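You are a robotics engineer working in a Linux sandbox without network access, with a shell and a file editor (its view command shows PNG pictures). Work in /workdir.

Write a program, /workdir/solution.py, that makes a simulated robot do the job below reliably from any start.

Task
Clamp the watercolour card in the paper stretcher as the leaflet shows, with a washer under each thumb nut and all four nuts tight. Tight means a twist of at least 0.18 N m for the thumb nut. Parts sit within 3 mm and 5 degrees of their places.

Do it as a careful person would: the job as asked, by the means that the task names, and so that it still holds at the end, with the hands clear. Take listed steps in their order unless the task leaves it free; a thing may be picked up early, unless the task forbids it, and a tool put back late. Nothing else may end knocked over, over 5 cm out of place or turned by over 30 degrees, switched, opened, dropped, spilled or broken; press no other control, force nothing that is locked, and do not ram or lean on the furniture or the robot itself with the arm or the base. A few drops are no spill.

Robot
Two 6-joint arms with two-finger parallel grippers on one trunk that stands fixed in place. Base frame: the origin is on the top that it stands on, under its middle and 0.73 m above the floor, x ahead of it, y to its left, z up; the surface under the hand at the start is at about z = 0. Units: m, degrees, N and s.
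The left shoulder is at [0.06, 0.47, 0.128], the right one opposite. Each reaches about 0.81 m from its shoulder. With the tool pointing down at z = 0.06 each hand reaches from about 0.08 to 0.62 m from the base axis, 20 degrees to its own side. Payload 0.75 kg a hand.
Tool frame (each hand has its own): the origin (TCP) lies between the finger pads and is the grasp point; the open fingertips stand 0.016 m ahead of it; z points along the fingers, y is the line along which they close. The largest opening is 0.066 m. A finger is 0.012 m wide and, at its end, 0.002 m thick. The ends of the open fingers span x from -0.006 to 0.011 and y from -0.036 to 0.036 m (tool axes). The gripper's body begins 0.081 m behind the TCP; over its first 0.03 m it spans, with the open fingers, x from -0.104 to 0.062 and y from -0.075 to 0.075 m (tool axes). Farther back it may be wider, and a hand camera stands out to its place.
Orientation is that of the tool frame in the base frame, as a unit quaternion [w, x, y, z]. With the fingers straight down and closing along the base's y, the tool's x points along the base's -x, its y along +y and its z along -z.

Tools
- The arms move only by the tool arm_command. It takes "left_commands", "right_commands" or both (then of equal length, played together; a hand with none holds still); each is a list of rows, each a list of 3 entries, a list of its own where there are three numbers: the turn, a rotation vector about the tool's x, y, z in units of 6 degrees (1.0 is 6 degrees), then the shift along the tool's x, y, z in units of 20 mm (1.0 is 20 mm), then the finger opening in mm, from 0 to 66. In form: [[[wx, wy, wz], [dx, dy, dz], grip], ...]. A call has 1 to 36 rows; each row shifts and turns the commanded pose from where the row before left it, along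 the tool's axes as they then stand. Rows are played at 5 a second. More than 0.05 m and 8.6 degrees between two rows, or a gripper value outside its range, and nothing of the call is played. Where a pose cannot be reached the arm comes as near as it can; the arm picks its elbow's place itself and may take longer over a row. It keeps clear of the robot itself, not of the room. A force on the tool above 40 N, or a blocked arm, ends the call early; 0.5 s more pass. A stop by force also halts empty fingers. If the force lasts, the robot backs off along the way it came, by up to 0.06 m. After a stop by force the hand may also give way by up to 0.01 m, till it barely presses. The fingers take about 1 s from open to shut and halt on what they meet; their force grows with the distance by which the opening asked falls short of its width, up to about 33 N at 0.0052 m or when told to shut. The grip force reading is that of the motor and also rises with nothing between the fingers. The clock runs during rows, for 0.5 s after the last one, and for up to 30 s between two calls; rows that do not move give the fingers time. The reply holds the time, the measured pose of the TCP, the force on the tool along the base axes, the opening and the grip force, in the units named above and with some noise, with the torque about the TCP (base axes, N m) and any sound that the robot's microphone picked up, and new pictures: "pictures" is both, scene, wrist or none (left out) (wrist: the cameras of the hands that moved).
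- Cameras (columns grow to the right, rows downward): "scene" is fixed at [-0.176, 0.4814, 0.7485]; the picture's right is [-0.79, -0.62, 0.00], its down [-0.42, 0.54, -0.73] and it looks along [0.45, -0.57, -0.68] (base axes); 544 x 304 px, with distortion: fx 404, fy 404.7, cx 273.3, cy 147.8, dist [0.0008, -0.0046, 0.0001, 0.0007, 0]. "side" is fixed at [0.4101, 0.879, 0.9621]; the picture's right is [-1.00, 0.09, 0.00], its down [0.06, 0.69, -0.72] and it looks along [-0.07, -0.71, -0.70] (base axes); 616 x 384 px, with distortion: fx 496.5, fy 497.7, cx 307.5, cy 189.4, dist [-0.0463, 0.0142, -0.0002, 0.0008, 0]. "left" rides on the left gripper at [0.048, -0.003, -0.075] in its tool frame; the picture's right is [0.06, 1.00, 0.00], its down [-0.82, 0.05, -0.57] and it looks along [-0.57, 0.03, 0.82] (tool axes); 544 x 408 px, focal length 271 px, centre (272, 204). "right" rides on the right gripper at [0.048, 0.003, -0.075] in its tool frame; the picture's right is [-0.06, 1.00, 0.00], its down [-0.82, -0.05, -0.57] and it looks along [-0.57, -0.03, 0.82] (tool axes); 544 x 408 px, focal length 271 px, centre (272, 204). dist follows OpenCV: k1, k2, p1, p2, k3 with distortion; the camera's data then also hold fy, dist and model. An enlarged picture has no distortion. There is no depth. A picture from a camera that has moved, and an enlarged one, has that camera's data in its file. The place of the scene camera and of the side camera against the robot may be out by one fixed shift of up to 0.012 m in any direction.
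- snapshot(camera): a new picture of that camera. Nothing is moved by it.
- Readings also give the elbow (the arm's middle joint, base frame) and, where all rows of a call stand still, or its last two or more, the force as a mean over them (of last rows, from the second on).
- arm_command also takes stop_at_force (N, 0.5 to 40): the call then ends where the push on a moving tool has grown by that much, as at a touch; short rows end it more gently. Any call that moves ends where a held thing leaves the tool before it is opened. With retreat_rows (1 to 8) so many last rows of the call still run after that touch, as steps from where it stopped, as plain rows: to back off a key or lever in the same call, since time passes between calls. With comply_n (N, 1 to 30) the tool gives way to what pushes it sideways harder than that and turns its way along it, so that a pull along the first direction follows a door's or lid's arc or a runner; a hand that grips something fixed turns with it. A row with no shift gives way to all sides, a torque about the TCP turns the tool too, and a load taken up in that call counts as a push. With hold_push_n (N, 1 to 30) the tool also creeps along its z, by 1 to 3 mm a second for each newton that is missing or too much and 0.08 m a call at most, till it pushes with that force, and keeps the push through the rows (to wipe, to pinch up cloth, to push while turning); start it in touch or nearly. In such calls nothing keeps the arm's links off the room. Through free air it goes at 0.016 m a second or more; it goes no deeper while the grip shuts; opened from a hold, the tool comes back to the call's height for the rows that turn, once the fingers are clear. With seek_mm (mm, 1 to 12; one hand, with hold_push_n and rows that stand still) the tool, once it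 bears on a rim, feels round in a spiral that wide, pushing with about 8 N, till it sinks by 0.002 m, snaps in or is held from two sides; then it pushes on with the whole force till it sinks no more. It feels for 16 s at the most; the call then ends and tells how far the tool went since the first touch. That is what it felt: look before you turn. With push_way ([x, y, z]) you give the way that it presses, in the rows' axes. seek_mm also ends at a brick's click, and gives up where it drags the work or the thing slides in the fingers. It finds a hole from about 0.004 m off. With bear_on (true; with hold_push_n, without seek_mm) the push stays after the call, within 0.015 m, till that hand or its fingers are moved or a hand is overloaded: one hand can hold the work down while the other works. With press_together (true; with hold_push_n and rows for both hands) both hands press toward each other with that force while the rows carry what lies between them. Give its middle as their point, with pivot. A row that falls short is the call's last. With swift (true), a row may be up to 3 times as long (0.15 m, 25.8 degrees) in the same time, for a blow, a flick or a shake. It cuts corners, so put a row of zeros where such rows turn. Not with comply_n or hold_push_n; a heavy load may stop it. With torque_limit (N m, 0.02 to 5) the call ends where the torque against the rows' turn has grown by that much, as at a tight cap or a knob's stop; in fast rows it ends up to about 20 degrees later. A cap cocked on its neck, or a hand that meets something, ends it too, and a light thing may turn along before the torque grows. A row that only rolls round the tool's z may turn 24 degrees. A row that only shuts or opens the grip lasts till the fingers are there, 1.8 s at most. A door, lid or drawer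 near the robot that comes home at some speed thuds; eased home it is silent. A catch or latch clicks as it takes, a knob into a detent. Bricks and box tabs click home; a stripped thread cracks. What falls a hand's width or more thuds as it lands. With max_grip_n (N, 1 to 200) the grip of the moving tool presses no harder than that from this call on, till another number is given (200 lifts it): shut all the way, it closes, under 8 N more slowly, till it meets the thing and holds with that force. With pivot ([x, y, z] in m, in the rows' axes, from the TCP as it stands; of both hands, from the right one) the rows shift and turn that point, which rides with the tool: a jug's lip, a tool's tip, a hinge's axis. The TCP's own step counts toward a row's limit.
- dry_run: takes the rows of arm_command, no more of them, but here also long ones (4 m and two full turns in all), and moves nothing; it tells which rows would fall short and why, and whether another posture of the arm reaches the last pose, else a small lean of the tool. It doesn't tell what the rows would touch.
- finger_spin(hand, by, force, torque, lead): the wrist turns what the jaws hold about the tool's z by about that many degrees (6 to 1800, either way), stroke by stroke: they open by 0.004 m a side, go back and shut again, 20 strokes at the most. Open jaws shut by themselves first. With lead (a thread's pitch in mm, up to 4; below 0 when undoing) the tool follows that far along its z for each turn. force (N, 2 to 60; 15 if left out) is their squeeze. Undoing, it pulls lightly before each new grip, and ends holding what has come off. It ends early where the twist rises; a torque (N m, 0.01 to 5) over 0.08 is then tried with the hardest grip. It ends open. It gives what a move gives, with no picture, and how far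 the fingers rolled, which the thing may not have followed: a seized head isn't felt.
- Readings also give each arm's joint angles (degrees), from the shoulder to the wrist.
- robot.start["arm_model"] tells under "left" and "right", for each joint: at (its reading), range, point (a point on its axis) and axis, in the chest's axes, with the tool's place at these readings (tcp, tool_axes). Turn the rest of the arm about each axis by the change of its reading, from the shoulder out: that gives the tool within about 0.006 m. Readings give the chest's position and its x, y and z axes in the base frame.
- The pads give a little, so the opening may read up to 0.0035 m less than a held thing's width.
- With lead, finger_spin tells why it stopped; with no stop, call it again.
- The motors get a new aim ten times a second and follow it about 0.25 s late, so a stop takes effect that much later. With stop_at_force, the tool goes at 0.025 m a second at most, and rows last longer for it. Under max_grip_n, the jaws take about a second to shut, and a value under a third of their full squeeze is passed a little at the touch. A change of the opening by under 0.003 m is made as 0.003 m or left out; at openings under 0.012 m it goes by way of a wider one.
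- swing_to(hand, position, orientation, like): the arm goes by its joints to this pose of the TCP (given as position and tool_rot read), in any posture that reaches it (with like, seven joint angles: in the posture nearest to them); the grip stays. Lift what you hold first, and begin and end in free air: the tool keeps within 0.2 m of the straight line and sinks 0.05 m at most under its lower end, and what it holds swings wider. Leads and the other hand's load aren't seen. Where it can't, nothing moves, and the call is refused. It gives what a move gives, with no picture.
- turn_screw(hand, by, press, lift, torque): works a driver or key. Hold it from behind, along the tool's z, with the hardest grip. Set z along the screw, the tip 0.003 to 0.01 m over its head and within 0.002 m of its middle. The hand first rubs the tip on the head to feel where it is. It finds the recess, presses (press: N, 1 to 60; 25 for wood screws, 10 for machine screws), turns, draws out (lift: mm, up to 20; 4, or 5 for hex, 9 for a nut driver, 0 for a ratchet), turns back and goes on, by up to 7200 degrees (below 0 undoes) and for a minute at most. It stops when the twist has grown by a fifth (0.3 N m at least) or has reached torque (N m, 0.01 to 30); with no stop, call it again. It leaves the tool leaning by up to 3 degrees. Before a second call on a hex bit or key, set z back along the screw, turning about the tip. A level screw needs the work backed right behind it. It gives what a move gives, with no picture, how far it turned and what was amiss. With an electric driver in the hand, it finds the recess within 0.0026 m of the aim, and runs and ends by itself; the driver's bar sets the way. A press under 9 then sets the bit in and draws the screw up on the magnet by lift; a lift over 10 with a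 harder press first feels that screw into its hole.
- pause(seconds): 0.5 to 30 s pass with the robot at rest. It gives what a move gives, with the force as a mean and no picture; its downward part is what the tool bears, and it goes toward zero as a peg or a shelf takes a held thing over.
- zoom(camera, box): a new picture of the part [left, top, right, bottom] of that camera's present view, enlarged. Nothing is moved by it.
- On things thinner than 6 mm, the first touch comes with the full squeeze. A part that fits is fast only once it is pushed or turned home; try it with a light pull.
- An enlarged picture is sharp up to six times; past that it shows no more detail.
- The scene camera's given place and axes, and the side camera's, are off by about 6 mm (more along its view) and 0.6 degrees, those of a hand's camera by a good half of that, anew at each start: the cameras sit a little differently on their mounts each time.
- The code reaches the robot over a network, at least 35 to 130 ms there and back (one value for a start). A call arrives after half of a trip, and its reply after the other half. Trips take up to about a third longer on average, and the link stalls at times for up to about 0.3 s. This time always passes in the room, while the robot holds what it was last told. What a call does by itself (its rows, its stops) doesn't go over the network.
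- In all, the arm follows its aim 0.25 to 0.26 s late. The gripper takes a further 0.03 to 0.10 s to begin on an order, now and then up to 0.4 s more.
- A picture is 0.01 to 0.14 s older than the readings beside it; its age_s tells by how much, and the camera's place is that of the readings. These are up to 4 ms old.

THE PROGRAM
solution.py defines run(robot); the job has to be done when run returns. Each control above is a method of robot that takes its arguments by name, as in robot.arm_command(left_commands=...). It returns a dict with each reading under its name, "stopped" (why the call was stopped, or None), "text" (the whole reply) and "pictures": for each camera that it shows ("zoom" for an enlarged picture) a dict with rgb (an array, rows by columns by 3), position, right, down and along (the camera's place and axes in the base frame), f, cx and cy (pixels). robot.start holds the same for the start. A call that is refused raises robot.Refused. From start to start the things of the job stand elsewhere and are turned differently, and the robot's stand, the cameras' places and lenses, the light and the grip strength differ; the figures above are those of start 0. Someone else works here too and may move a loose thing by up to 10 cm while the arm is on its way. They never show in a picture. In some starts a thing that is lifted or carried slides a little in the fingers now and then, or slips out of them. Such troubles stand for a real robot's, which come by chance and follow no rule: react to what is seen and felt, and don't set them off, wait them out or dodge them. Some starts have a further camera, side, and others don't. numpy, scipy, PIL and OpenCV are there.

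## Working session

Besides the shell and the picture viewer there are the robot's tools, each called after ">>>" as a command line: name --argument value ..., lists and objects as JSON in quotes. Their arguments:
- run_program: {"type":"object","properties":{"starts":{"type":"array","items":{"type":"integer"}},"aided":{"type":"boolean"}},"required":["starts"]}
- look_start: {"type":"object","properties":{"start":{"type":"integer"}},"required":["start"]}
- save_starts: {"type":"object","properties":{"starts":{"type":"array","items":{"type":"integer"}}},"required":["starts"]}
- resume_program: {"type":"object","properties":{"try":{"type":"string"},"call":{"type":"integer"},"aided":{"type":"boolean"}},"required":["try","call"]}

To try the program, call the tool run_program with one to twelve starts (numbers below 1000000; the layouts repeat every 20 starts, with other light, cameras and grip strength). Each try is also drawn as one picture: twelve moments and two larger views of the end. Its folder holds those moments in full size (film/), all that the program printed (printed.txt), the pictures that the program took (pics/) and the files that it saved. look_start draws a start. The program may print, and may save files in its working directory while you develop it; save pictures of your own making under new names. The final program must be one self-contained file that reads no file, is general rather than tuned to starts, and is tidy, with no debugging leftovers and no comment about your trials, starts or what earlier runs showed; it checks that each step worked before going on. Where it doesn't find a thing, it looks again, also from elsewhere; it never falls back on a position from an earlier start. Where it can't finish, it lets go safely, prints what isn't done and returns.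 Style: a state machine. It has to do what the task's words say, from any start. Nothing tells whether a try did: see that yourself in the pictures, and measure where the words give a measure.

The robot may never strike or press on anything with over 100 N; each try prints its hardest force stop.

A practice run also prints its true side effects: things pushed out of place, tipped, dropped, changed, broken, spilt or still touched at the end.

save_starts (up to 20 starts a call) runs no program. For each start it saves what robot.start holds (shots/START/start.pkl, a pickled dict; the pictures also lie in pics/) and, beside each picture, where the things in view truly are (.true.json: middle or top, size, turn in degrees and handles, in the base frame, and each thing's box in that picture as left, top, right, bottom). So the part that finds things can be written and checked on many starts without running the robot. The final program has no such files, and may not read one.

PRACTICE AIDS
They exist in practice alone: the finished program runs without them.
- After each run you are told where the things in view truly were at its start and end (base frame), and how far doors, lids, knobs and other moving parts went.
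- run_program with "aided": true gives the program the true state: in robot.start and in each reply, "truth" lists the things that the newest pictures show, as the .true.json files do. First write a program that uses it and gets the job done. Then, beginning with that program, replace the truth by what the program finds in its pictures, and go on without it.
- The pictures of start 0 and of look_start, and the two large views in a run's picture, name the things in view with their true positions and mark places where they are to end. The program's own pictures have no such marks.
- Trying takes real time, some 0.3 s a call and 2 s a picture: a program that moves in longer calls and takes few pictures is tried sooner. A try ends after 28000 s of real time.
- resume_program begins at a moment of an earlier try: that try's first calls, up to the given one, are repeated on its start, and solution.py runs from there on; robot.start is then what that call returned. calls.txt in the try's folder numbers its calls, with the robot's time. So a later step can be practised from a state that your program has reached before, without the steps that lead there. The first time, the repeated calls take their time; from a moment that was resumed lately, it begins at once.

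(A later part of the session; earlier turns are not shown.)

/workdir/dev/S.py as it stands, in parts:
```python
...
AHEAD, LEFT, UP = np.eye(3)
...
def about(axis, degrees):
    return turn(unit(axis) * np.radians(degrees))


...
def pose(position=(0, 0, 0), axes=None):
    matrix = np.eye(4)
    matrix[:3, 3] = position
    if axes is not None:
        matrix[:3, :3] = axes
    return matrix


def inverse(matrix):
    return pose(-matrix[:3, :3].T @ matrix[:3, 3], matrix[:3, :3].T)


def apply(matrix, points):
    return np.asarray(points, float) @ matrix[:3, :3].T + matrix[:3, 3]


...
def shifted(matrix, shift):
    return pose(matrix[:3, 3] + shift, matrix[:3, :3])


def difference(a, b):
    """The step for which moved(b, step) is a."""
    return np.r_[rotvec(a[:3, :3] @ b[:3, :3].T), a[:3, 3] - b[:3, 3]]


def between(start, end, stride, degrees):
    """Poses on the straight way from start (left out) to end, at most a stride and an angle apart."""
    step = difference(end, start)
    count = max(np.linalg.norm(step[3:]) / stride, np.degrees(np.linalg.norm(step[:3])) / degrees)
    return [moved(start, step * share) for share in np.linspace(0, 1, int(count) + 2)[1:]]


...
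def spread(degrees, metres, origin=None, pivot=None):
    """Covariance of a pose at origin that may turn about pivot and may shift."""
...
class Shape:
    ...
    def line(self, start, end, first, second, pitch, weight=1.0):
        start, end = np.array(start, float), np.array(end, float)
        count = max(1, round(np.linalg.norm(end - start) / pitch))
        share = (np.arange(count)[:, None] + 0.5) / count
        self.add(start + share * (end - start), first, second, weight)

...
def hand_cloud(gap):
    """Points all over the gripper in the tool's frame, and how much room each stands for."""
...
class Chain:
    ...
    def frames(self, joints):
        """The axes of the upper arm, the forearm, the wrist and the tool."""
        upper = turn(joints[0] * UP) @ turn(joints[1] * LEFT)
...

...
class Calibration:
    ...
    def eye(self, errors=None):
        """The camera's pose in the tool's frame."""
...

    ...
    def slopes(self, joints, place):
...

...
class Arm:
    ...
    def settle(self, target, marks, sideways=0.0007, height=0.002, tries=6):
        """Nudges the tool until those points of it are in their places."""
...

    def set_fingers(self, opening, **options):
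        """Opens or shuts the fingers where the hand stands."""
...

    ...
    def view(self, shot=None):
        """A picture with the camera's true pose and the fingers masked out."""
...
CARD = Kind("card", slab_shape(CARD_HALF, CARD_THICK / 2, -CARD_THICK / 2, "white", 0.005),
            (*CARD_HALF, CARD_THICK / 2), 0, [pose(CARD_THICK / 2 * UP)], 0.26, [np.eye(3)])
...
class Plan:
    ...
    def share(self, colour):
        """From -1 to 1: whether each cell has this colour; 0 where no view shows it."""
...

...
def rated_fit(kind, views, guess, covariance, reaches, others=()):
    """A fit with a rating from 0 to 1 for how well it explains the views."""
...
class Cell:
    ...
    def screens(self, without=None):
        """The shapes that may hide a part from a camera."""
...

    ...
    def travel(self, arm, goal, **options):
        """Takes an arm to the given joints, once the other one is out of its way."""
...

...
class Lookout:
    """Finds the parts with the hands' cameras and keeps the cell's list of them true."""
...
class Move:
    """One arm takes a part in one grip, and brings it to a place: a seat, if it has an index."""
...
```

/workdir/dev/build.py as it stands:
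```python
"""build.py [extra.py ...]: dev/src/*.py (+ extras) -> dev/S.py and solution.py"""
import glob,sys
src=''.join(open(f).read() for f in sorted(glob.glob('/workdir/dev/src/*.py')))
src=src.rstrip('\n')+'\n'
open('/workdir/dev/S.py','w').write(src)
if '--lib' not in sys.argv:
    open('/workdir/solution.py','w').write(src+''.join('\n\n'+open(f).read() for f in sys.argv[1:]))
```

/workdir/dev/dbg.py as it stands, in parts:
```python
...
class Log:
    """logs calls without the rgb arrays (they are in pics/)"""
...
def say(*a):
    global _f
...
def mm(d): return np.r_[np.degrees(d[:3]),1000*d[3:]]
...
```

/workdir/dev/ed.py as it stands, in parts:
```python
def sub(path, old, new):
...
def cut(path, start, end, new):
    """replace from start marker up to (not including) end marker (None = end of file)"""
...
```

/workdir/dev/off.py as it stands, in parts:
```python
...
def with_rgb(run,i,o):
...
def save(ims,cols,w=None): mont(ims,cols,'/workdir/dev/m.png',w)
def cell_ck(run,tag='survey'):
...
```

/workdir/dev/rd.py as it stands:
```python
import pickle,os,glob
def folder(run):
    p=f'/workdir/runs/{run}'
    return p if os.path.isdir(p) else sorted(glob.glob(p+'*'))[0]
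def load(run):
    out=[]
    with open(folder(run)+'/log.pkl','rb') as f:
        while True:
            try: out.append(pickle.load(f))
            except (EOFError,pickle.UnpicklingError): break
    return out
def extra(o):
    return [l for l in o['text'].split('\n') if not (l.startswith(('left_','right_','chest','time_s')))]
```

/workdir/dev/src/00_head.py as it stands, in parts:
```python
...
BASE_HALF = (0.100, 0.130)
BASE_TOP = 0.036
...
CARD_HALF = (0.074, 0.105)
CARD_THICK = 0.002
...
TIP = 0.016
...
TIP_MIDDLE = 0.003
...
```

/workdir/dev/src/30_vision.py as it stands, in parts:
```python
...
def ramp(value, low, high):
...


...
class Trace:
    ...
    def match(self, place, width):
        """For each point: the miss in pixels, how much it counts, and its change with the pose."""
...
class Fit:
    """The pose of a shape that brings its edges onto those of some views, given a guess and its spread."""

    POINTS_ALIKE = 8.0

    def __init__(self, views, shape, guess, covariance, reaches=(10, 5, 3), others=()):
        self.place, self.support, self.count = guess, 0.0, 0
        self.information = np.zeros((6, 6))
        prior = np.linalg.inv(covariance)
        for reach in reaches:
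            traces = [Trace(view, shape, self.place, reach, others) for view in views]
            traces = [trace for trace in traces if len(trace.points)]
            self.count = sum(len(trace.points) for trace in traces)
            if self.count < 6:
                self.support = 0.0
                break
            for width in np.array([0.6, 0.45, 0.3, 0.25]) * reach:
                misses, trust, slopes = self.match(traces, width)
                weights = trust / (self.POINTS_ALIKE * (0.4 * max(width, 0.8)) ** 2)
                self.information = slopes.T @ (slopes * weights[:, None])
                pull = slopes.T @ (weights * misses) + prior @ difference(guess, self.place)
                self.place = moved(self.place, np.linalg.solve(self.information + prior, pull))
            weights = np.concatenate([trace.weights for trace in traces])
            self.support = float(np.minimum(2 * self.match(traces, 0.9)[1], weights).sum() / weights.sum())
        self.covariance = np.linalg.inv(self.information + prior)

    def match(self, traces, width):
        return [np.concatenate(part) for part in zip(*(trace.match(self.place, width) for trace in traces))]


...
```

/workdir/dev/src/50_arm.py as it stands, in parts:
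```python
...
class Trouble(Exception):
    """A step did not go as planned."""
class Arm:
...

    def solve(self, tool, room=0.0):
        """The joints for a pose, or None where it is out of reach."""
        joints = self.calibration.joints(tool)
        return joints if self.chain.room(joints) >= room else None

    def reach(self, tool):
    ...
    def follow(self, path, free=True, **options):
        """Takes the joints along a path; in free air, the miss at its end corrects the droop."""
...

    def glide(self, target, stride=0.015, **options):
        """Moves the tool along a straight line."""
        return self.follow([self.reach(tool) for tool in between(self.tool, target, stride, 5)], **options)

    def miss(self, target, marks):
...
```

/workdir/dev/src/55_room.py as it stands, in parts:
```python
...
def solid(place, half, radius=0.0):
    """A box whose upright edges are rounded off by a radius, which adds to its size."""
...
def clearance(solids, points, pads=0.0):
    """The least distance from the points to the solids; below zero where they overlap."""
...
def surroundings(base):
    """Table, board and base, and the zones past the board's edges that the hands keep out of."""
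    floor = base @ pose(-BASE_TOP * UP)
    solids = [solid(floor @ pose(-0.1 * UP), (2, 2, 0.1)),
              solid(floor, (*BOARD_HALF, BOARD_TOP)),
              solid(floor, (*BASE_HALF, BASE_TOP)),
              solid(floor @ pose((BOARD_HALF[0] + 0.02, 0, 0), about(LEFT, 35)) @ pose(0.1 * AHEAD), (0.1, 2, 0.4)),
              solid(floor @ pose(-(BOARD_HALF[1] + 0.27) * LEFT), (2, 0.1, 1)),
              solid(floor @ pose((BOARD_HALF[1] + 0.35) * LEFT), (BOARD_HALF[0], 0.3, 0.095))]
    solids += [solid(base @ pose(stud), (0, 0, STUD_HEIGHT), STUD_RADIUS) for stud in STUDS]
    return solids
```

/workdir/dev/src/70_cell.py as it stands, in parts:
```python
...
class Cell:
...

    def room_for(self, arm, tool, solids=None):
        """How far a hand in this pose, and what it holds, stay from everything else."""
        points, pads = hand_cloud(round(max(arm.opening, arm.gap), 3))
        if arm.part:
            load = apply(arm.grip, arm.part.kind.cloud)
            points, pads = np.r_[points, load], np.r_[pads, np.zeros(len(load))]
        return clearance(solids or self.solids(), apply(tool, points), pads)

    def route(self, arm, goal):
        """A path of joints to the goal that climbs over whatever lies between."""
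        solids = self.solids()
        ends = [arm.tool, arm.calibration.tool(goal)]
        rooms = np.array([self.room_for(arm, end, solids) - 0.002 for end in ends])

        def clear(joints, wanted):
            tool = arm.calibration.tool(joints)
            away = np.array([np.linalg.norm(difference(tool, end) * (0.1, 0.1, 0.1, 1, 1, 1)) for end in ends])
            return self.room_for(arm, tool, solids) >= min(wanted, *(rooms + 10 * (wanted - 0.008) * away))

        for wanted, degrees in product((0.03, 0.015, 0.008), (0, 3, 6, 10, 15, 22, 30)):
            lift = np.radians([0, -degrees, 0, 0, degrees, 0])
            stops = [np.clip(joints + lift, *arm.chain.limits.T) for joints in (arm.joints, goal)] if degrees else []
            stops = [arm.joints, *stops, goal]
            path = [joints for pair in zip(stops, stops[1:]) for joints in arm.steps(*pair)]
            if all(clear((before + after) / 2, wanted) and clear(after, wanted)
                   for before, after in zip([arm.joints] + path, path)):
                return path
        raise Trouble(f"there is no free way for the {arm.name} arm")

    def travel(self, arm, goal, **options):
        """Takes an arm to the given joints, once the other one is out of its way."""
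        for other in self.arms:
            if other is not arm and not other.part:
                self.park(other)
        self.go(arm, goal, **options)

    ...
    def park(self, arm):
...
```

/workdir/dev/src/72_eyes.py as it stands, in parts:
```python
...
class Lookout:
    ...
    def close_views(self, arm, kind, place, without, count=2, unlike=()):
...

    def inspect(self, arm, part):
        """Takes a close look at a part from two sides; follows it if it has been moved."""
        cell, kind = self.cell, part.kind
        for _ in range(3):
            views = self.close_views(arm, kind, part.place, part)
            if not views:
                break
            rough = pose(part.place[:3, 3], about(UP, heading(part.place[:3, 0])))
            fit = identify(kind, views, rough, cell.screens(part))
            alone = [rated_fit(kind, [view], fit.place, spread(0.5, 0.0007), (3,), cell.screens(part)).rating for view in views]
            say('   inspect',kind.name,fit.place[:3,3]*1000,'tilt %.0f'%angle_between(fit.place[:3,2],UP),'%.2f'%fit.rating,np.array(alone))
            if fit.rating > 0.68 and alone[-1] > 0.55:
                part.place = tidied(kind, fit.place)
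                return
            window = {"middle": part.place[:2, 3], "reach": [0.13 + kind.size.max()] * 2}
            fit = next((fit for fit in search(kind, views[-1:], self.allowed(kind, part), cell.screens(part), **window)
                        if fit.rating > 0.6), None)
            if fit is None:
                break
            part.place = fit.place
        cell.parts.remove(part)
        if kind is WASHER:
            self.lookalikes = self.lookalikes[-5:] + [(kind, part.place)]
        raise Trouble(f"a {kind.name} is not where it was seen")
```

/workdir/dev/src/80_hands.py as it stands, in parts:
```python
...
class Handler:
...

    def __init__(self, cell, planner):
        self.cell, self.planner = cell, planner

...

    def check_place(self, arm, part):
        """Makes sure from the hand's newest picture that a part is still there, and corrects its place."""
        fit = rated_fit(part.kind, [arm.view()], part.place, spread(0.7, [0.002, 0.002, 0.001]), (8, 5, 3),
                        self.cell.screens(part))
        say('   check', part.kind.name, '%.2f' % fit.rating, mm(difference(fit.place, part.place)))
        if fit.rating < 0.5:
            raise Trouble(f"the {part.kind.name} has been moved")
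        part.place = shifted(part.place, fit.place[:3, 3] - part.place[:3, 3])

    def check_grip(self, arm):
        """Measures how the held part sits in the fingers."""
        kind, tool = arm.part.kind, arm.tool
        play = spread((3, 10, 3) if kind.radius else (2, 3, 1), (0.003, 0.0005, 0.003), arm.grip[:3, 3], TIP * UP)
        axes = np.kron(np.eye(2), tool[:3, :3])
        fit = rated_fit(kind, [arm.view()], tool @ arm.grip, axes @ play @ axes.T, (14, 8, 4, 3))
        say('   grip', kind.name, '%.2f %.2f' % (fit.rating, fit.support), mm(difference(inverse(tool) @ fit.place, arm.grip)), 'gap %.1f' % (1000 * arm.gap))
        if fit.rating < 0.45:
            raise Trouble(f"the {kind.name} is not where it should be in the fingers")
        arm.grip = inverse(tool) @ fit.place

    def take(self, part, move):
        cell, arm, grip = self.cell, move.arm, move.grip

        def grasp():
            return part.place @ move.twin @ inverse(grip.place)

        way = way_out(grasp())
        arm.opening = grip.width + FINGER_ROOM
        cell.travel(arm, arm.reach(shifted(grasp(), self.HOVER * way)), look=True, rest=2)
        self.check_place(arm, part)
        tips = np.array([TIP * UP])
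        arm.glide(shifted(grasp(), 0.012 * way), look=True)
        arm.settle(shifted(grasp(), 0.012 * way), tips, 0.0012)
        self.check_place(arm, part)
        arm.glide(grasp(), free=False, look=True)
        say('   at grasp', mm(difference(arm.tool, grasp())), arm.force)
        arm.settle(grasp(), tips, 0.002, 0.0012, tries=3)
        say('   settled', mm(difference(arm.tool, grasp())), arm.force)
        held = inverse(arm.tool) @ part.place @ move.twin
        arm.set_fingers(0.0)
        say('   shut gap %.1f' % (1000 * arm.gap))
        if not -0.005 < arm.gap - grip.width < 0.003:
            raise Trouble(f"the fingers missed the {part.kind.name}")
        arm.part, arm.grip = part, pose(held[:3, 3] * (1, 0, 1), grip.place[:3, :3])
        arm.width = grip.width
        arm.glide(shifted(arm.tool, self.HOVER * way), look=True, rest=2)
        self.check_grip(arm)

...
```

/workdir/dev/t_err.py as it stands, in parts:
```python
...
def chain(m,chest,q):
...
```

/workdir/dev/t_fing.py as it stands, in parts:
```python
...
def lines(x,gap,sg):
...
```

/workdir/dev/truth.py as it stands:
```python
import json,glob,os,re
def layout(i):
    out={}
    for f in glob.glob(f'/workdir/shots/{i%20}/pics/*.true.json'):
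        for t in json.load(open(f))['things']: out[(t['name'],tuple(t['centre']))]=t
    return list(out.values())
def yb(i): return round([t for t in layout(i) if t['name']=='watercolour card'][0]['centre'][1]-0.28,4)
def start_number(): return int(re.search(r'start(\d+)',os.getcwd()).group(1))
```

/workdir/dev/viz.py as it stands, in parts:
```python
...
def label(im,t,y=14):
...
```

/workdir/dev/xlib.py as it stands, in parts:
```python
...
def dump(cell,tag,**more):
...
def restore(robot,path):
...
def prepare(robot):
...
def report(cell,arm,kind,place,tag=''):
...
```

View /workdir/dev/m.png

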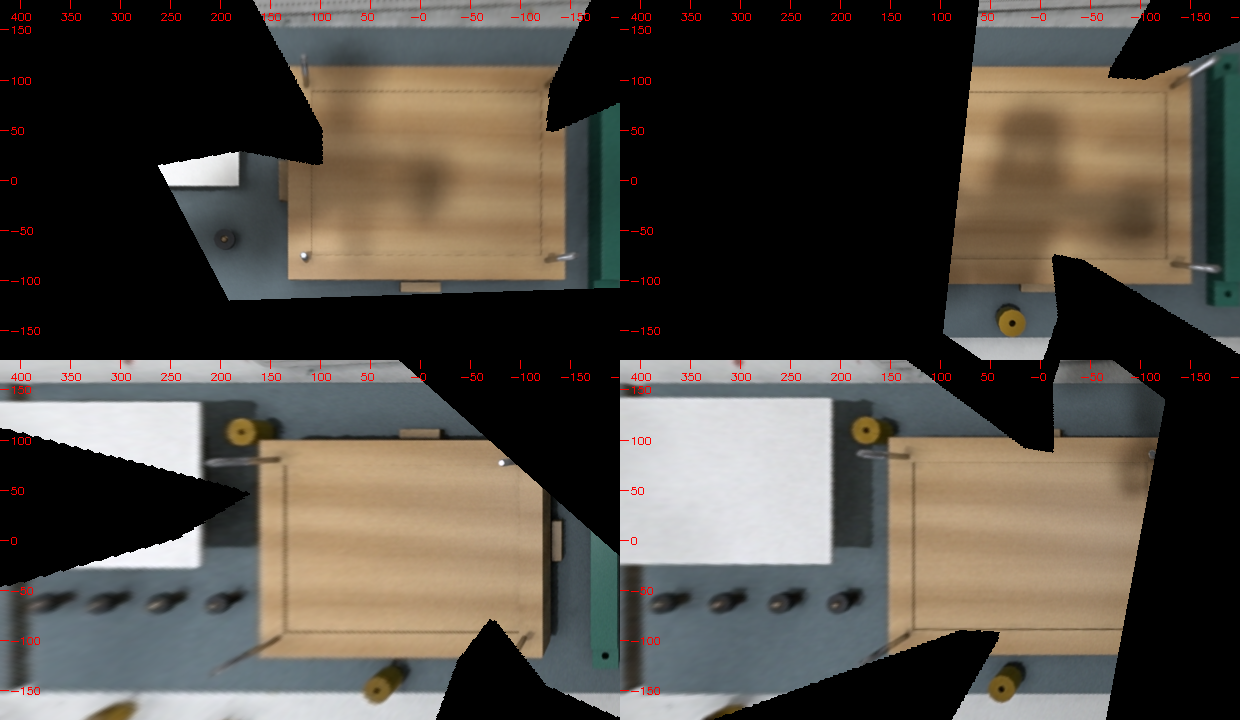

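```bash
cd /workdir
cat > /tmp/e3.py <<'E'
import sys; sys.path.insert(0,'/workdir/dev')
from ed import *
sub('30_vision.py','self.place, self.support, self.count = guess, 0.0, 0','self.place, self.support, self.weakest, self.count = guess, 0.0, 0.0, 0')
sub('30_vision.py','''                self.support = 0.0
                break''','''                self.support = self.weakest = 0.0
                break''')
sub('30_vision.py','''            self.support = float(np.minimum(2 * self.match(traces, 0.9)[1], weights).sum() / weights.sum())
''','''            met = np.minimum(2 * self.match(traces, 0.9)[1], weights)
            offered, found = (slopes[:, 3:].T @ (slopes[:, 3:] * share[:, None]) for share in (weights, met))
            self.support = met.sum() / weights.sum()
            self.weakest = np.linalg.eigvals(np.linalg.solve(offered + 1e4 * np.eye(3), found)).real.min()
''')
sub('30_vision.py','''    """The pose of a shape that brings its edges onto those of some views, given a guess and its spread."""
''','''    """The pose of a shape that brings its edges onto those of some views, given a guess and its spread.

    Support is the share of the edges that were found; weakest is that share in the worst direction.
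    """
''')
sub('50_arm.py','''    def glide(self, target, stride=0.015, **options):
        """Moves the tool along a straight line."""
        return self.follow([self.reach(tool) for tool in between(self.tool, target, stride, 5)], **options)
''','''    def glide(self, *targets, stride=0.015, **options):
        """Moves the tool along straight lines."""
        tools = [tool for pair in zip((self.tool, *targets), targets) for tool in between(*pair, stride, 5)]
        cause = self.follow([self.reach(tool) for tool in tools], **options)
        if cause:
            raise Trouble(f"the {self.name} arm was stopped: {cause}")
''')
sub('50_arm.py','''    def solve(self, tool, room=0.0):''','''    def solids(self, tool=None):
        """The hand and the forearm as boxes, for the other arm to keep clear of."""
        tool = self.tool if tool is None else tool
        fore = self.chain.frames(self.calibration.joints(tool))[1]
        middle = apply(tool, -self.chain.hand * UP) - fore[:, 2] * self.chain.fore / 2
        return [solid(tool @ pose((0.003, 0, -0.004)), (0.016, 0.04, 0.02)),
                solid(tool @ pose((0, 0, -0.052)), (0.035, 0.07, 0.03)),
                solid(tool @ pose((-0.02, 0, -0.135)), (0.09, 0.08, 0.065)),
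                solid(pose(middle, fore), (0, 0, self.chain.fore / 2 + 0.04), 0.05)]

    def solve(self, tool, room=0.0):''')
sub('55_room.py','''              solid(floor, (*BASE_HALF, BASE_TOP)),
''','''              solid(floor, (*BASE_HALF, BASE_TOP)),
              solid(floor, (BASE_HALF[0] + 0.012, 0.021, BASE_TOP - 0.01)),
              solid(floor, (0.021, BASE_HALF[1] + 0.012, BASE_TOP - 0.01)),
''')
sub('70_cell.py','''    def room_for(self, arm, tool, solids=None):''','''    def other(self, arm):
        return self.left if arm is self.right else self.right

    def obstacles(self, arm):
        """All that an arm has to keep clear of; the other arm counts while it holds a part."""
        other = self.other(arm)
        return self.solids() + (other.solids() + [other.part.kind.solid(other.tool @ other.grip)] if other.part else [])

    def room_for(self, arm, tool, solids=None):''')
sub('70_cell.py','clearance(solids or self.solids(), apply','clearance(solids or self.obstacles(arm), apply')
sub('70_cell.py','''        solids = self.solids()
        ends''','''        solids = self.obstacles(arm)
        ends''')
sub('70_cell.py','''        for other in self.arms:
            if other is not arm and not other.part:
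                self.park(other)
''','''        if not self.other(arm).part:
            self.park(self.other(arm))
''')
sub('80_hands.py',"say('   check', part.kind.name, '%.2f' % fit.rating,","say('   check', part.kind.name, '%.2f %.2f' % (fit.rating, fit.weakest),")
sub('80_hands.py',"'%.2f %.2f' % (fit.rating, fit.support)","'%.2f %.2f %.2f' % (fit.rating, fit.support, fit.weakest)")
E
python3 /tmp/e3.py
cat > dev/src/82_card.py <<'E'
# ---------------------------------------------------------------- the card

class CardGrip:
    """A pinch on one of the card's short edges, and the hand's poses on the way into it and out of it.

    The hand is too bulky to lie level, so the lower finger first scoops the edge up till the card
    slopes as the hand does. The card is laid down the other way round: far edge first.
    """

    OPENING = 0.03
    BITE = 0.016
    STEEP = 46
    SLOPE = 18

    def __init__(self, end, offset, skew, side):
        self.edge = pose(axes=about(UP, end)) @ pose((offset, -CARD_HALF[1], -CARD_THICK / 2))
        self.axes = about(UP, skew) @ np.array([-side * AHEAD, side * UP, LEFT]).T
        self.side = side
        self.place = inverse(self.tool(np.eye(4), 0, (0, self.BITE, 0), CARD_THICK))
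        self.cost = 200 * abs(offset) + 0.1 * abs(skew)

    def tool(self, card, pitch, tip, opening=OPENING):
        """The hand pitched down against the card, with its lower fingertip at a point counted from the edge."""
        return (card @ self.edge @ pose(tip, about(AHEAD, -pitch) @ self.axes)
                @ pose((-TIP_MIDDLE, self.side * opening / 2, -TIP)))

    def tilted(self, card, slope, span):
        """The card with the held edge raised about a line that far from it."""
        hinge = card @ self.edge @ pose(span * LEFT)
        return hinge @ pose(axes=about(AHEAD, -slope)) @ inverse(hinge) @ card

    def bearing(self, card, slope, span, pitch):
        """The hand pitched so far from level, with the tilted card's edge on its lower pad."""
        return self.tool(self.tilted(card, slope, span), pitch - slope, about(AHEAD, slope - pitch) @ (self.BITE * LEFT))

    def way_in(self, card):
        return [self.tool(card, self.STEEP, (0, inward, height))
                for inward, height in ((-0.007, 0.03), (-0.007, -0.012), (0.011, -0.012))]

    def scoop(self, card):
        return [self.bearing(card, slope, 0.165, pitch)
                for slope, pitch in ((0, self.STEEP), (8, 36), (self.SLOPE - 1, self.SLOPE))]

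    def way_out(self, card):
        span = 2 * CARD_HALF[1]
        return [self.bearing(card, self.SLOPE, span, self.SLOPE), self.bearing(card, 10, span, 38),
                self.tool(card, 58, (0, 0.005, 0.003)), self.tool(card, 58, (0, -0.012, 0.003)),
                self.tool(card, 58, (0, -0.014, 0.04))]


class CardHandler:
    """Takes the card off its rails, lays it on the base and nudges it home."""

    def __init__(self, cell, lookout):
        self.cell, self.lookout = cell, lookout

    def strain(self, arm, tools, solids):
        """How awkward some poses of the open hand are; inf if it cannot take them all."""
        joints = [arm.solve(tool, 1) for tool in tools]
        if any(each is None for each in joints):
            return np.inf
        points, pads = hand_cloud(CardGrip.OPENING)
        room = min(clearance(solids, apply(tool, points), pads) for tool in tools)
        return max(arm.chain.strain(each) for each in joints) + 12 * ramp(room, 0.005, 0) if room > 0 else np.inf

    def plan(self, card):
        cell, best = self.cell, None
        solids = cell.solids(card)
        for arm, *shape in product(cell.arms, (0, 180), np.arange(-0.05, 0.051, 0.01), range(-40, 41, 10), (1, -1)):
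            grip = CardGrip(*shape)
            cost = grip.cost + self.strain(arm, grip.way_in(card.place) + grip.scoop(card.place), solids)
            for twin in CARD.twins if cost < np.inf else ():
                goal = cell.base @ CARD.seats[0] @ twin
                total = cost + self.strain(arm, grip.way_out(goal), solids)
                if total < (best.cost if best else np.inf):
                    best = Move(total, arm, grip, np.eye(4), goal, 0)
        return best


E
python3 dev/build.py --lib && cd dev && cat > t_card.py <<'E'
from off import *
S.say=print
for run in ('014_start3','014_start6'):
    cell=cell_ck(run);h=CardHandler(cell,Lookout(cell));card=[p for p in cell.parts if p.kind is CARD][0]
    t0=time.time();m=h.plan(card);print(time.time()-t0)
    if m:
        print(m.arm.name,m.cost,m.grip.edge[:3,3],m.grip.side,m.grip.cost)
        pts,pads=hand_cloud(0.03)
        for t in m.grip.way_in(card.place)+m.grip.scoop(card.place)+m.grip.way_out(m.goal): print(t[:3,3]*1000,np.degrees(m.arm.solve(t)),1000*clearance(cell.solids(card),apply(t,pts),pads))
E
python3 t_card.py
```

```text
2.812577724456787
right 21.734274331230388 [-0.03 -0.1  -0.  ] 1 6.0
[397.13 101.29  92.46] [53.31 56.69 45.19 35.68 44.72 37.99] 30.95395628488907
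[397.13 101.29  50.46] [53.3  59.46 48.26 39.35 40.07 32.92] 4.582099855457139
[397.13 119.29  50.46] [54.4  63.17 41.09 36.45 42.17 37.25] 8.72217047038671
[397.13 119.4   50.95] [54.4  63.16 41.01 36.39 42.24 37.34] 9.096315818484687
[397.13 119.04  75.63] [52.98 58.59 50.15 54.91 35.44 20.13] 13.756523562001226
[397.13 120.46 103.04] [ 51.2   56.59  59.85  95.69  35.42 -18.17] 11.590901033186991
[ 337.69 -156.3   115.16] [ 26.    22.04 119.88  99.77  58.66 -48.08] 33.69470400570651
[ 337.69 -158.79   84.29] [ 30.95  19.25 115.44  77.94  42.47 -26.27] 25.039512197631396
[ 337.69 -161.97   60.52] [ 37.95  20.34 108.06  42.71  37.08   9.51] 1.9401614715335858
[ 337.68 -178.97   60.52] [ 35.63  18.77 110.32  43.49  37.8    6.64] 1.9401614715335858
[ 337.68 -180.97   97.52] [ 35.36  14.3  107.68  38.39  43.37  13.27] 38.9401614715336
2.7264883518218994
right 24.433323879031768 [-0.03 -0.1  -0.  ] 1 6.0
[391.55 114.18  91.57] [51.82 56.88 44.23 38.72 46.57 38.68] 29.63319276384262
[391.55 114.18  49.57] [51.85 59.62 47.32 42.32 41.94 33.65] 3.689786399505607
[391.58 132.18  49.57] [52.96 63.39 40.01 39.41 44.07 38.05] 7.707573232054927
[391.58 132.29  50.06] [52.96 63.38 39.93 39.35 44.13 38.13] 8.08127449893922
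[391.57 131.93  74.74] [51.53 58.74 49.25 57.64 37.36 21.17] 12.5690079700764
[391.58 133.35 102.15] [ 49.76  56.7   59.05  97.59  37.23 -16.21] 10.627160414643955
[ 330.86 -143.8   115.16] [ 24.46  22.22 119.35 101.54  60.51 -46.43] 33.45425979598952
[ 330.86 -146.29   84.29] [ 29.33  19.4  114.97  79.99  44.49 -25.07] 25.039512197631396
[ 330.85 -149.47   60.52] [ 36.29  20.39 107.67  45.62  38.95   9.72] 1.9401614715335858
[ 330.83 -166.47   60.52] [ 33.96  18.86 109.9   46.35  39.68   6.88] 1.9401614715335858
[ 330.83 -168.47   97.52] [ 33.63  14.43 107.26  41.36  45.19  13.4 ] 38.9401614715336
```

```bash
cd /workdir && cat > /tmp/e4.py <<'E'
import sys; sys.path.insert(0,'/workdir/dev')
from ed import *
sub('82_card.py','''    def __init__(self, cell, lookout):
        self.cell, self.lookout = cell, lookout
''','''    def __init__(self, cell, lookout):
        self.cell, self.lookout = cell, lookout
''')
s=open('/workdir/dev/src/82_card.py').read().rstrip('\n')+'''

    def take(self, card, move):
        cell, arm, grip = self.cell, move.arm, move.grip
        arm.opening = grip.OPENING
        cell.travel(arm, arm.reach(grip.way_in(card.place)[0]), look=True, rest=2)
        self.lookout.confirm(arm, card)
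        above, before, under = grip.way_in(card.place)
        tips = np.array([TIP * UP])
        arm.settle(above, tips, 0.002)
        arm.glide(before, look=True)
        arm.settle(before, tips, 0.002, 0.0015, tries=3)
        say('   before', mm(difference(arm.tool, before)), arm.force)
        self.lookout.confirm(arm, card)
        arm.glide(under, stride=0.006, look=True)
        say('   under', mm(difference(arm.tool, under)), arm.force)
        arm.glide(*grip.scoop(card.place), stride=0.008, look=True)
        say('   scooped', mm(difference(arm.tool, grip.scoop(card.place)[-1])), arm.force)
        arm.set_fingers(0.0, look=True)
        say('   shut gap %.1f' % (1000 * arm.gap))
        if not 0.0005 < arm.gap < 0.005:
            raise Trouble("the fingers missed the card")
        arm.part, arm.grip, arm.width = card, grip.place, CARD_THICK
        arm.glide(shifted(arm.tool, 0.06 * UP), look=True)

    def measure(self, arm):
        """The other hand looks how the card sits in the fingers."""
        helper, tool = self.cell.other(arm), arm.tool
        views = self.lookout.close_views(helper, CARD, tool @ arm.grip, arm.part)
        doubt = spread(4, 0.006, apply(tool, arm.grip[:3, 3]), apply(tool, TIP * UP))
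        fit = rated_fit(CARD, views, tool @ arm.grip, doubt, (24, 14, 8, 5, 3))
        say('   measured %.2f %.2f' % (fit.rating, fit.weakest), len(views), mm(difference(fit.place, tool @ arm.grip)))
        if fit.rating < 0.55:
            raise Trouble("the card is not where it should be in the fingers")
        arm.grip = inverse(tool) @ fit.place

    def lay(self, move):
        cell, arm, grip = self.cell, move.arm, move.grip
        sloping = grip.tilted(move.goal, grip.SLOPE, 2 * CARD_HALF[1])
        cell.travel(arm, arm.reach(shifted(sloping, 0.05 * UP) @ inverse(arm.grip)), look=True)
        self.measure(arm)
        card, over = arm.part, shifted(sloping, 0.008 * UP) @ inverse(arm.grip)
        arm.glide(shifted(over, 0.03 * UP), look=True)
        arm.settle(shifted(over, 0.03 * UP), apply(arm.grip, CARD.cloud), 0.0015, 0.004)
        arm.glide(over, look=True)
        arm.settle(over, apply(arm.grip, CARD.cloud), 0.001, 0.003)
        say('   over', mm(difference(arm.tool, over)), arm.force)
        arm.glide(shifted(over, -0.006 * UP), stride=0.004, free=False, look=True)
        say('   down', mm(difference(arm.tool, shifted(over, -0.006 * UP))), arm.force)
        slid = (inverse(move.goal) @ sloping @ inverse(arm.grip) @ grip.place @ inverse(sloping) @ move.goal)[:3, 3]
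        arm.part, card.place = None, move.goal
        arm.set_fingers(grip.OPENING, look=True)
        for tool in grip.way_out(move.goal @ pose(slid * (1, 1, 0))):
            arm.glide(tool, stride=0.008, free=False, look=True)
            say('   out', mm(difference(arm.tool, tool)), arm.force)


'''
open('/workdir/dev/src/82_card.py','w').write(s)
cut('80_hands.py','    def check_place(self','    def check_grip(','')
s=open('/workdir/dev/src/80_hands.py').read().replace('self.check_place(','self.lookout.confirm(').replace('''cell, planner):
        self.cell, self.planner = cell, planner''','''cell, lookout, planner):
        self.cell, self.lookout, self.planner = cell, lookout, planner''')
open('/workdir/dev/src/80_hands.py','w').write(s)
sub('72_eyes.py','    def inspect(self','''    def confirm(self, arm, part):
        """Makes sure from the hand's newest picture that a part is still there, and corrects its place."""
        fit = rated_fit(part.kind, [arm.view()], part.place, spread(0.7, [0.002, 0.002, 0.001]), (8, 5, 3),
                        self.cell.screens(part))
        say('   check', part.kind.name, '%.2f %.2f' % (fit.rating, fit.weakest), mm(difference(fit.place, part.place)))
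        if fit.rating < 0.5:
            raise Trouble(f"the {part.kind.name} has been moved")
        part.place = shifted(part.place, fit.place[:3, 3] - part.place[:3, 3])

    def inspect(self''')
E
python3 /tmp/e4.py
cat > dev/x7.py <<'E'
def run(robot):
    robot=Log(robot);K=truth.start_number()
    cell=restore(robot,f'/workdir/runs/014_start{K}/ck_survey.pkl')[0] if robot.start['time_s']>0 else prepare(robot)
    eyes=Lookout(cell);h=CardHandler(cell,eyes);card=[p for p in cell.parts if p.kind is CARD][0]
    for _ in range(3):
        try:
            eyes.inspect(cell.left,card);report(cell,cell.left,CARD,card.place,'inspected')
            move=h.plan(card);arm=move.arm
            h.take(card,move);report(cell,arm,CARD,arm.tool@arm.grip,'lifted')
            h.lay(move);report(cell,arm,CARD,card.place,'laid')
            eyes.inspect(cell.right,card);report(cell,cell.right,CARD,card.place,'inspected');say(mm(difference(card.place,move.goal)))
            dump(cell,'card');break
        except Trouble as e:
            say('TROUBLE',e,robot.n)
            if any(a.part for a in cell.arms):break
E
python3 dev/build.py dev/xlib.py dev/x7.py
```

```text
(no output)
```

>>> resume_program --try "014_start3" --call 38 --aided true

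```text
start 3: the program crashed; ended at 198 s after 16 calls; force stops 0; side effects: ps sheet is still touched; picture: runs/015_start3/film.png
truly, at the start (base frame, m): watercolour card middle [0.42, 0.222, 0.041], turned -90.0 degrees; long clamp bar middle [0.36, -0.243, 0.02], turned 0.0 degrees; short clamp bar middle [0.36, -0.363, 0.02], turned 0.0 degrees; long clamp bar middle [0.36, -0.303, 0.02], turned 0.0 degrees; short clamp bar middle [0.354, -0.438, 0.02], turned 6.0 degrees; washer middle [0.3, 0.307, 0.022], turned -90.0 degrees; washer middle [0.3, 0.25, 0.022], turned -90.0 degrees; washer middle [0.3, 0.193, 0.022], turned -90.0 degrees; washer middle [0.3, 0.136, 0.022], turned -90.0 degrees; thumb nut middle [0.171, 0.274, 0.008], turned 37.0 degrees; thumb nut middle [0.221, -0.026, 0.02], turned -147.0 degrees; thumb nut middle [0.149, 0.168, 0.008], turned -117.0 degrees; thumb nut middle [0.468, 0.103, 0.02], turned 119.0 degrees; stretcher base middle [0.36, -0.058, 0.041], turned -90.0 degrees; stretcher parts board middle [0.36, -0.058, 0.02], turned -90.0 degrees; brush handle middle [0.33, 0.417, 0.053], turned -90.0 degrees
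truly, at the end (base frame, m): watercolour card middle [0.325, -0.43, 0.134], turned 178.0 degrees; long clamp bar middle [0.36, -0.243, 0.02], turned 0.0 degrees; short clamp bar middle [0.36, -0.366, 0.02], turned 3.0 degrees; long clamp bar middle [0.359, -0.33, 0.02], turned 9.0 degrees; short clamp bar middle [0.354, -0.438, 0.02], turned 6.0 degrees; washer middle [0.3, 0.307, 0.022], turned -90.0 degrees; washer middle [0.3, 0.25, 0.022], turned -90.0 degrees; washer middle [0.3, 0.193, 0.022], turned -90.0 degrees; washer middle [0.3, 0.136, 0.022], turned -90.0 degrees; thumb nut middle [0.171, 0.274, 0.008], turned 37.0 degrees; thumb nut middle [0.221, -0.026, 0.02], turned -147.0 degrees; thumb nut middle [0.149, 0.168, 0.008], turned -117.0 degrees; thumb nut middle [0.468, 0.103, 0.02], turned 119.0 degrees; brush handle middle [0.33, 0.417, 0.053], turned -90.0 degrees; brush head middle [0.25, 0.417, 0.041], turned -90.0 degrees; water pot middle [0.33, 0.497, 0.036], turned -90.0 degrees
Traceback (most recent call last):
  File "solution.py", line 1789, in run
    eyes.inspect(cell.left,card);report(cell,cell.left,CARD,card.place,'inspected')
    ~~~~~~~~~~~~^^^^^^^^^^^^^^^^
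  File "solution.py", line 1429, in inspect
    cell.parts.remove(part)
    ~~~~~~~~~~~~~~~~~^^^^^^
ValueError: list.remove(x): x not in list
```

```bash
cd /workdir && ls runs | tail -2; cat runs/015*/out.txt | cut -c1-170
```

```text
014_start6
015_start3
   inspect card [422.99 214.24  40.89] tilt 0 0.88 [0.79 0.99]
   TRUE inspected card est-true [-1.88  0.5  -0.11] yaw -0.0/-90.0 tilt 0.0/0 [0.42, 0.222, 0.041] call 41
   check card 0.88 0.52 [ 0.22 -0.19 -0.05  2.31 -0.82  0.33]
   before [ 0.07 -0.11 -0.1  -0.29  1.2  -1.11] [1.8 2.2 2.9]
   check card 0.83 0.42 [ 0.15 -0.12 -0.01 -0.2   0.14  0.03]
   under [-0.02  0.2  -0.11  0.27  0.55  1.03] [ -6.5 -10.6   0.1]
   scooped [-0.51 -0.12  0.1  -1.32 -1.65 -6.15] [ 5.8  7.1 -3. ]
   shut gap 0.4
TROUBLE the fingers missed the card 49
   inspect card [421.44 224.42  48.2 ] tilt 0 0.09 [0.15 0.01]
TROUBLE a card is not where it was seen 52
   inspect card [422.9  203.87  49.75] tilt 0 0.05 [0.04 0.06]
```

```bash
cd /workdir/dev && cat > t_pics.py <<'E'
from off import *
run=sys.argv[1];L=load(run);n0=int(sys.argv[2]);ims=[]
for i in map(int,sys.argv[3:]):
    o=with_rgb(run,i-n0,L[i-n0][2])
    for c,p in (o.get('pictures') or {}).items():
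        im=np.ascontiguousarray(p['rgb'][...,::-1]);label(im,f'{i} {c}');ims.append(im)
    print(i,L[i-n0][0],o['stopped'],'gap',o['left_finger_gap'],o['right_finger_gap'],'gf',o['left_gripper_force'],o['right_gripper_force'],[(t['centre'],t['yaw'],t['tilt']) for t in o.get('truth') or [] if 'card' in t['name']])
save(ims,3,420)
E
python3 t_pics.py 015 38 43 44 46 47 48 49
```

```text
43 arm_command None gap 0.066 0.03 gf 0.0 0.0 [([0.42, 0.222, 0.041], -90.0, 0)]
44 arm_command None gap 0.066 0.03 gf 0.1 0.0 [([0.42, 0.222, 0.041], -90.0, 0)]
46 arm_command None gap 0.066 0.03 gf 0.1 0.1 [([0.42, 0.222, 0.041], -90.0, 0)]
47 arm_command None gap 0.066 0.03 gf 0.1 0.0 [([0.42, 0.222, 0.041], -90.0, 0)]
48 arm_command None gap 0.066 0.03 gf 0.1 0.4 [([0.42, 0.227, 0.054], -90.0, 15)]
49 arm_command None gap 0.066 0.0004 gf 0.1 21.8 [([0.42, 0.23, 0.061], -90.0, 19)]
```

View /workdir/dev/m.png

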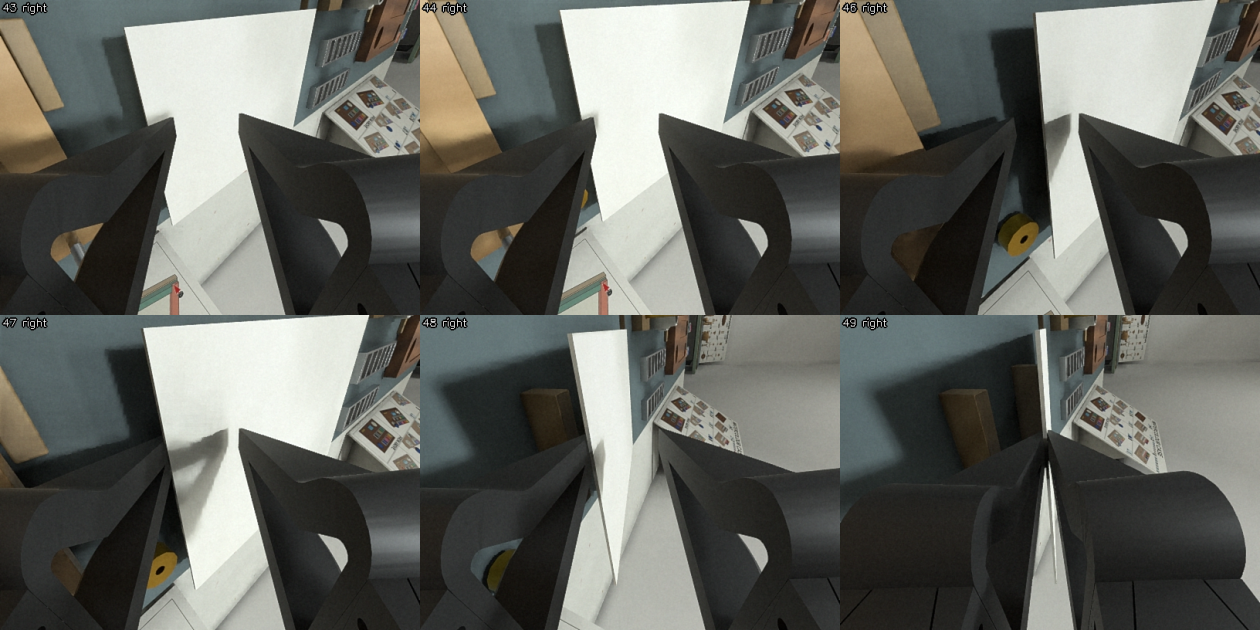

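```bash
cd /workdir/dev && python3 - <<'E'
from off import *
from rd import extra
L=load('014_start6')
for i in (43,44,45): o=L[i][2];print(i,o['stopped'],o['right_finger_gap'],o['right_gripper_force'],extra(o)[:3],[(t['centre'],t['tilt']) for t in o.get('truth') or [] if 'long' in t['name']], len(L[i][1]['right_commands']))
E
cd /workdir; python3 - <<'E'
import sys; sys.path.insert(0,'/workdir/dev')
from ed import *
sub('82_card.py','''        if not 0.0005 < arm.gap < 0.005:''','''        if arm.gap > 0.005:''')
sub('/workdir/dev/x7.py',"if any(a.part for a in cell.arms):break","break")
E
python3 dev/build.py dev/xlib.py dev/x7.py
```

```text
43 None 0.038 0.0 ["right joints allow a turn about the tool's z of: [130.0, -210.0]"] [([0.36, -0.243, 0.02], 0), ([0.31, -0.295, 0.02], 0)] 2
44 None 0.0253 33.0 ["right joints allow a turn about the tool's z of: [130.0, -210.0]"] [([0.36, -0.243, 0.02], 0), ([0.31, -0.295, 0.02], 0)] 2
45 stopped in row 5 (right hand): the held thing left the tool; the commanded pose is now the measured one 0.0 25.5 ["right joints allow a turn about the tool's z of: [130.0, -210.0]", 'stopped in row 5 (right hand): the held thing left the tool; the commanded pose is now the measured one'] [([0.359, -0.241, 0.02], 0), ([0.31, -0.295, 0.02], 0)] 5
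```

>>> resume_program --try "014_start3" --call 38 --aided true

```text
start 3: the program ran to its end; ended at 225 s after 28 calls; force stops 0; side effects: none; picture: runs/016_start3/film.png
truly, at the start (base frame, m): watercolour card middle [0.42, 0.222, 0.041], turned -90.0 degrees; long clamp bar middle [0.36, -0.243, 0.02], turned 0.0 degrees; short clamp bar middle [0.36, -0.363, 0.02], turned 0.0 degrees; long clamp bar middle [0.36, -0.303, 0.02], turned 0.0 degrees; short clamp bar middle [0.354, -0.438, 0.02], turned 6.0 degrees; washer middle [0.3, 0.307, 0.022], turned -90.0 degrees; washer middle [0.3, 0.25, 0.022], turned -90.0 degrees; washer middle [0.3, 0.193, 0.022], turned -90.0 degrees; washer middle [0.3, 0.136, 0.022], turned -90.0 degrees; thumb nut middle [0.171, 0.274, 0.008], turned 37.0 degrees; thumb nut middle [0.221, -0.026, 0.02], turned -147.0 degrees; thumb nut middle [0.149, 0.168, 0.008], turned -117.0 degrees; thumb nut middle [0.468, 0.103, 0.02], turned 119.0 degrees; stretcher base middle [0.36, -0.058, 0.041], turned -90.0 degrees; stretcher parts board middle [0.36, -0.058, 0.02], turned -90.0 degrees; brush handle middle [0.33, 0.417, 0.053], turned -90.0 degrees
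truly, at the end (base frame, m): watercolour card middle [0.361, -0.056, 0.035], turned -90.0 degrees; long clamp bar middle [0.36, -0.243, 0.02], turned 0.0 degrees; short clamp bar middle [0.36, -0.363, 0.02], turned 0.0 degrees; long clamp bar middle [0.36, -0.303, 0.02], turned 0.0 degrees; short clamp bar middle [0.354, -0.438, 0.02], turned 6.0 degrees; washer middle [0.3, 0.307, 0.022], turned -90.0 degrees; washer middle [0.3, 0.25, 0.022], turned -90.0 degrees; washer middle [0.3, 0.193, 0.022], turned -90.0 degrees; washer middle [0.3, 0.136, 0.022], turned -90.0 degrees; thumb nut middle [0.171, 0.274, 0.008], turned 37.0 degrees; thumb nut middle [0.221, -0.026, 0.02], turned -147.0 degrees; thumb nut middle [0.149, 0.168, 0.008], turned -117.0 degrees; thumb nut middle [0.468, 0.103, 0.02], turned 119.0 degrees; stretcher base middle [0.36, -0.058, 0.041], turned -90.0 degrees; brush handle middle [0.33, 0.417, 0.053], turned -90.0 degrees; stretcher parts board middle [0.36, -0.058, 0.02], turned -90.0 degrees
```

```bash
cd /workdir && ls runs | tail -1; cat runs/016*/out.txt | cut -c1-170
```

```text
016_start3
   inspect card [423.01 214.33  40.81] tilt 0 0.88 [0.79 0.99]
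   TRUE inspected card est-true [-1.86  0.59 -0.19] yaw -0.0/-90.0 tilt 0.0/0 [0.42, 0.222, 0.041] call 41
   check card 0.88 0.53 [ 0.19 -0.16 -0.02  2.12 -0.87  0.09]
   before [-0.15  0.01 -0.07  0.07  0.94 -0.47] [1.4 0.9 2.4]
   check card 0.83 0.44 [ 0.18 -0.16 -0.05 -0.18  0.    0.36]
   under [-0.35 -0.07 -0.14 -0.23  0.73  1.19] [-6.5 -8.6  0.8]
   scooped [-0.31  0.12  0.17  0.14 -1.31 -6.32] [ 6.1  8.1 -2.5]
   shut gap 0.4
   TRUE lifted card est-true [ 0.36 -3.31  2.28] yaw -0.4/89.0 tilt 18.9/19 [0.421, 0.228, 0.114] call 50
   measured 0.94 0.85 2 [ 0.06  0.05 -0.32 -0.06  1.6  -3.61]
   over [-0.09 -0.1  -0.02  0.14 -0.14 -0.34] [-0.9  0.7  0.7]
   down [-0.23  0.03 -0.06  0.54 -0.61 -0.15] [1.1 1.4 2.7]
   out [ 0.1  -0.25 -0.07  1.32  0.05  1.89] [ 0.2 -1.1 -4. ]
   out [-0.05 -0.16 -0.34  1.7   0.05  2.89] [-0.2  0.1 -3.7]
   out [ 0.17 -0.3  -0.41  0.34  1.14  1.12] [-4.8 -4.  -1.1]
   out [ 0.22 -0.26 -0.21  1.39 -0.03  2.97] [ 3.8  4.  -1.5]
   out [ 0.16 -0.19 -0.35 -0.26 -0.8   1.86] [-0.2  0.  -4.9]
   TRUE laid card est-true [-1. -2.  2.] yaw 0.0/-90.0 tilt 0.0/0 [0.361, -0.056, 0.035] call 63
   inspect card [365.08 -64.05  35.8 ] tilt 0 0.50 [0.5 0.5]
TROUBLE a card is not where it was seen 66
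```

```bash
cd /workdir/dev && python3 t_pics.py 016 38 53 57 59 61 62 63 64 65 66
```

```text
53 arm_command None gap 0.066 0.0004 gf 0.0 22.3 [([0.359, -0.051, 0.112], -90.0, 19)]
57 arm_command None gap 0.066 0.0004 gf 0.0 21.9 [([0.361, -0.052, 0.073], -90.0, 19)]
59 arm_command None gap 0.066 0.0304 gf 0.1 0.5 [([0.361, -0.05, 0.069], -90.0, 19)]
61 arm_command None gap 0.066 0.0304 gf 0.1 0.2 [([0.361, -0.055, 0.039], -90.0, 2)]
62 arm_command None gap 0.066 0.0304 gf 0.0 0.0 [([0.361, -0.056, 0.035], -90.0, 0)]
63 arm_command None gap 0.066 0.0304 gf 0.0 0.0 [([0.361, -0.056, 0.035], -90.0, 0)]
64 arm_command None gap 0.066 0.0304 gf 0.1 0.1 [([0.361, -0.056, 0.035], -90.0, 0)]
65 arm_command None gap 0.066 0.0656 gf 0.1 0.1 [([0.361, -0.056, 0.035], -90.0, 0)]
66 arm_command None gap 0.066 0.0656 gf 0.0 0.0 [([0.361, -0.056, 0.035], -90.0, 0)]
```

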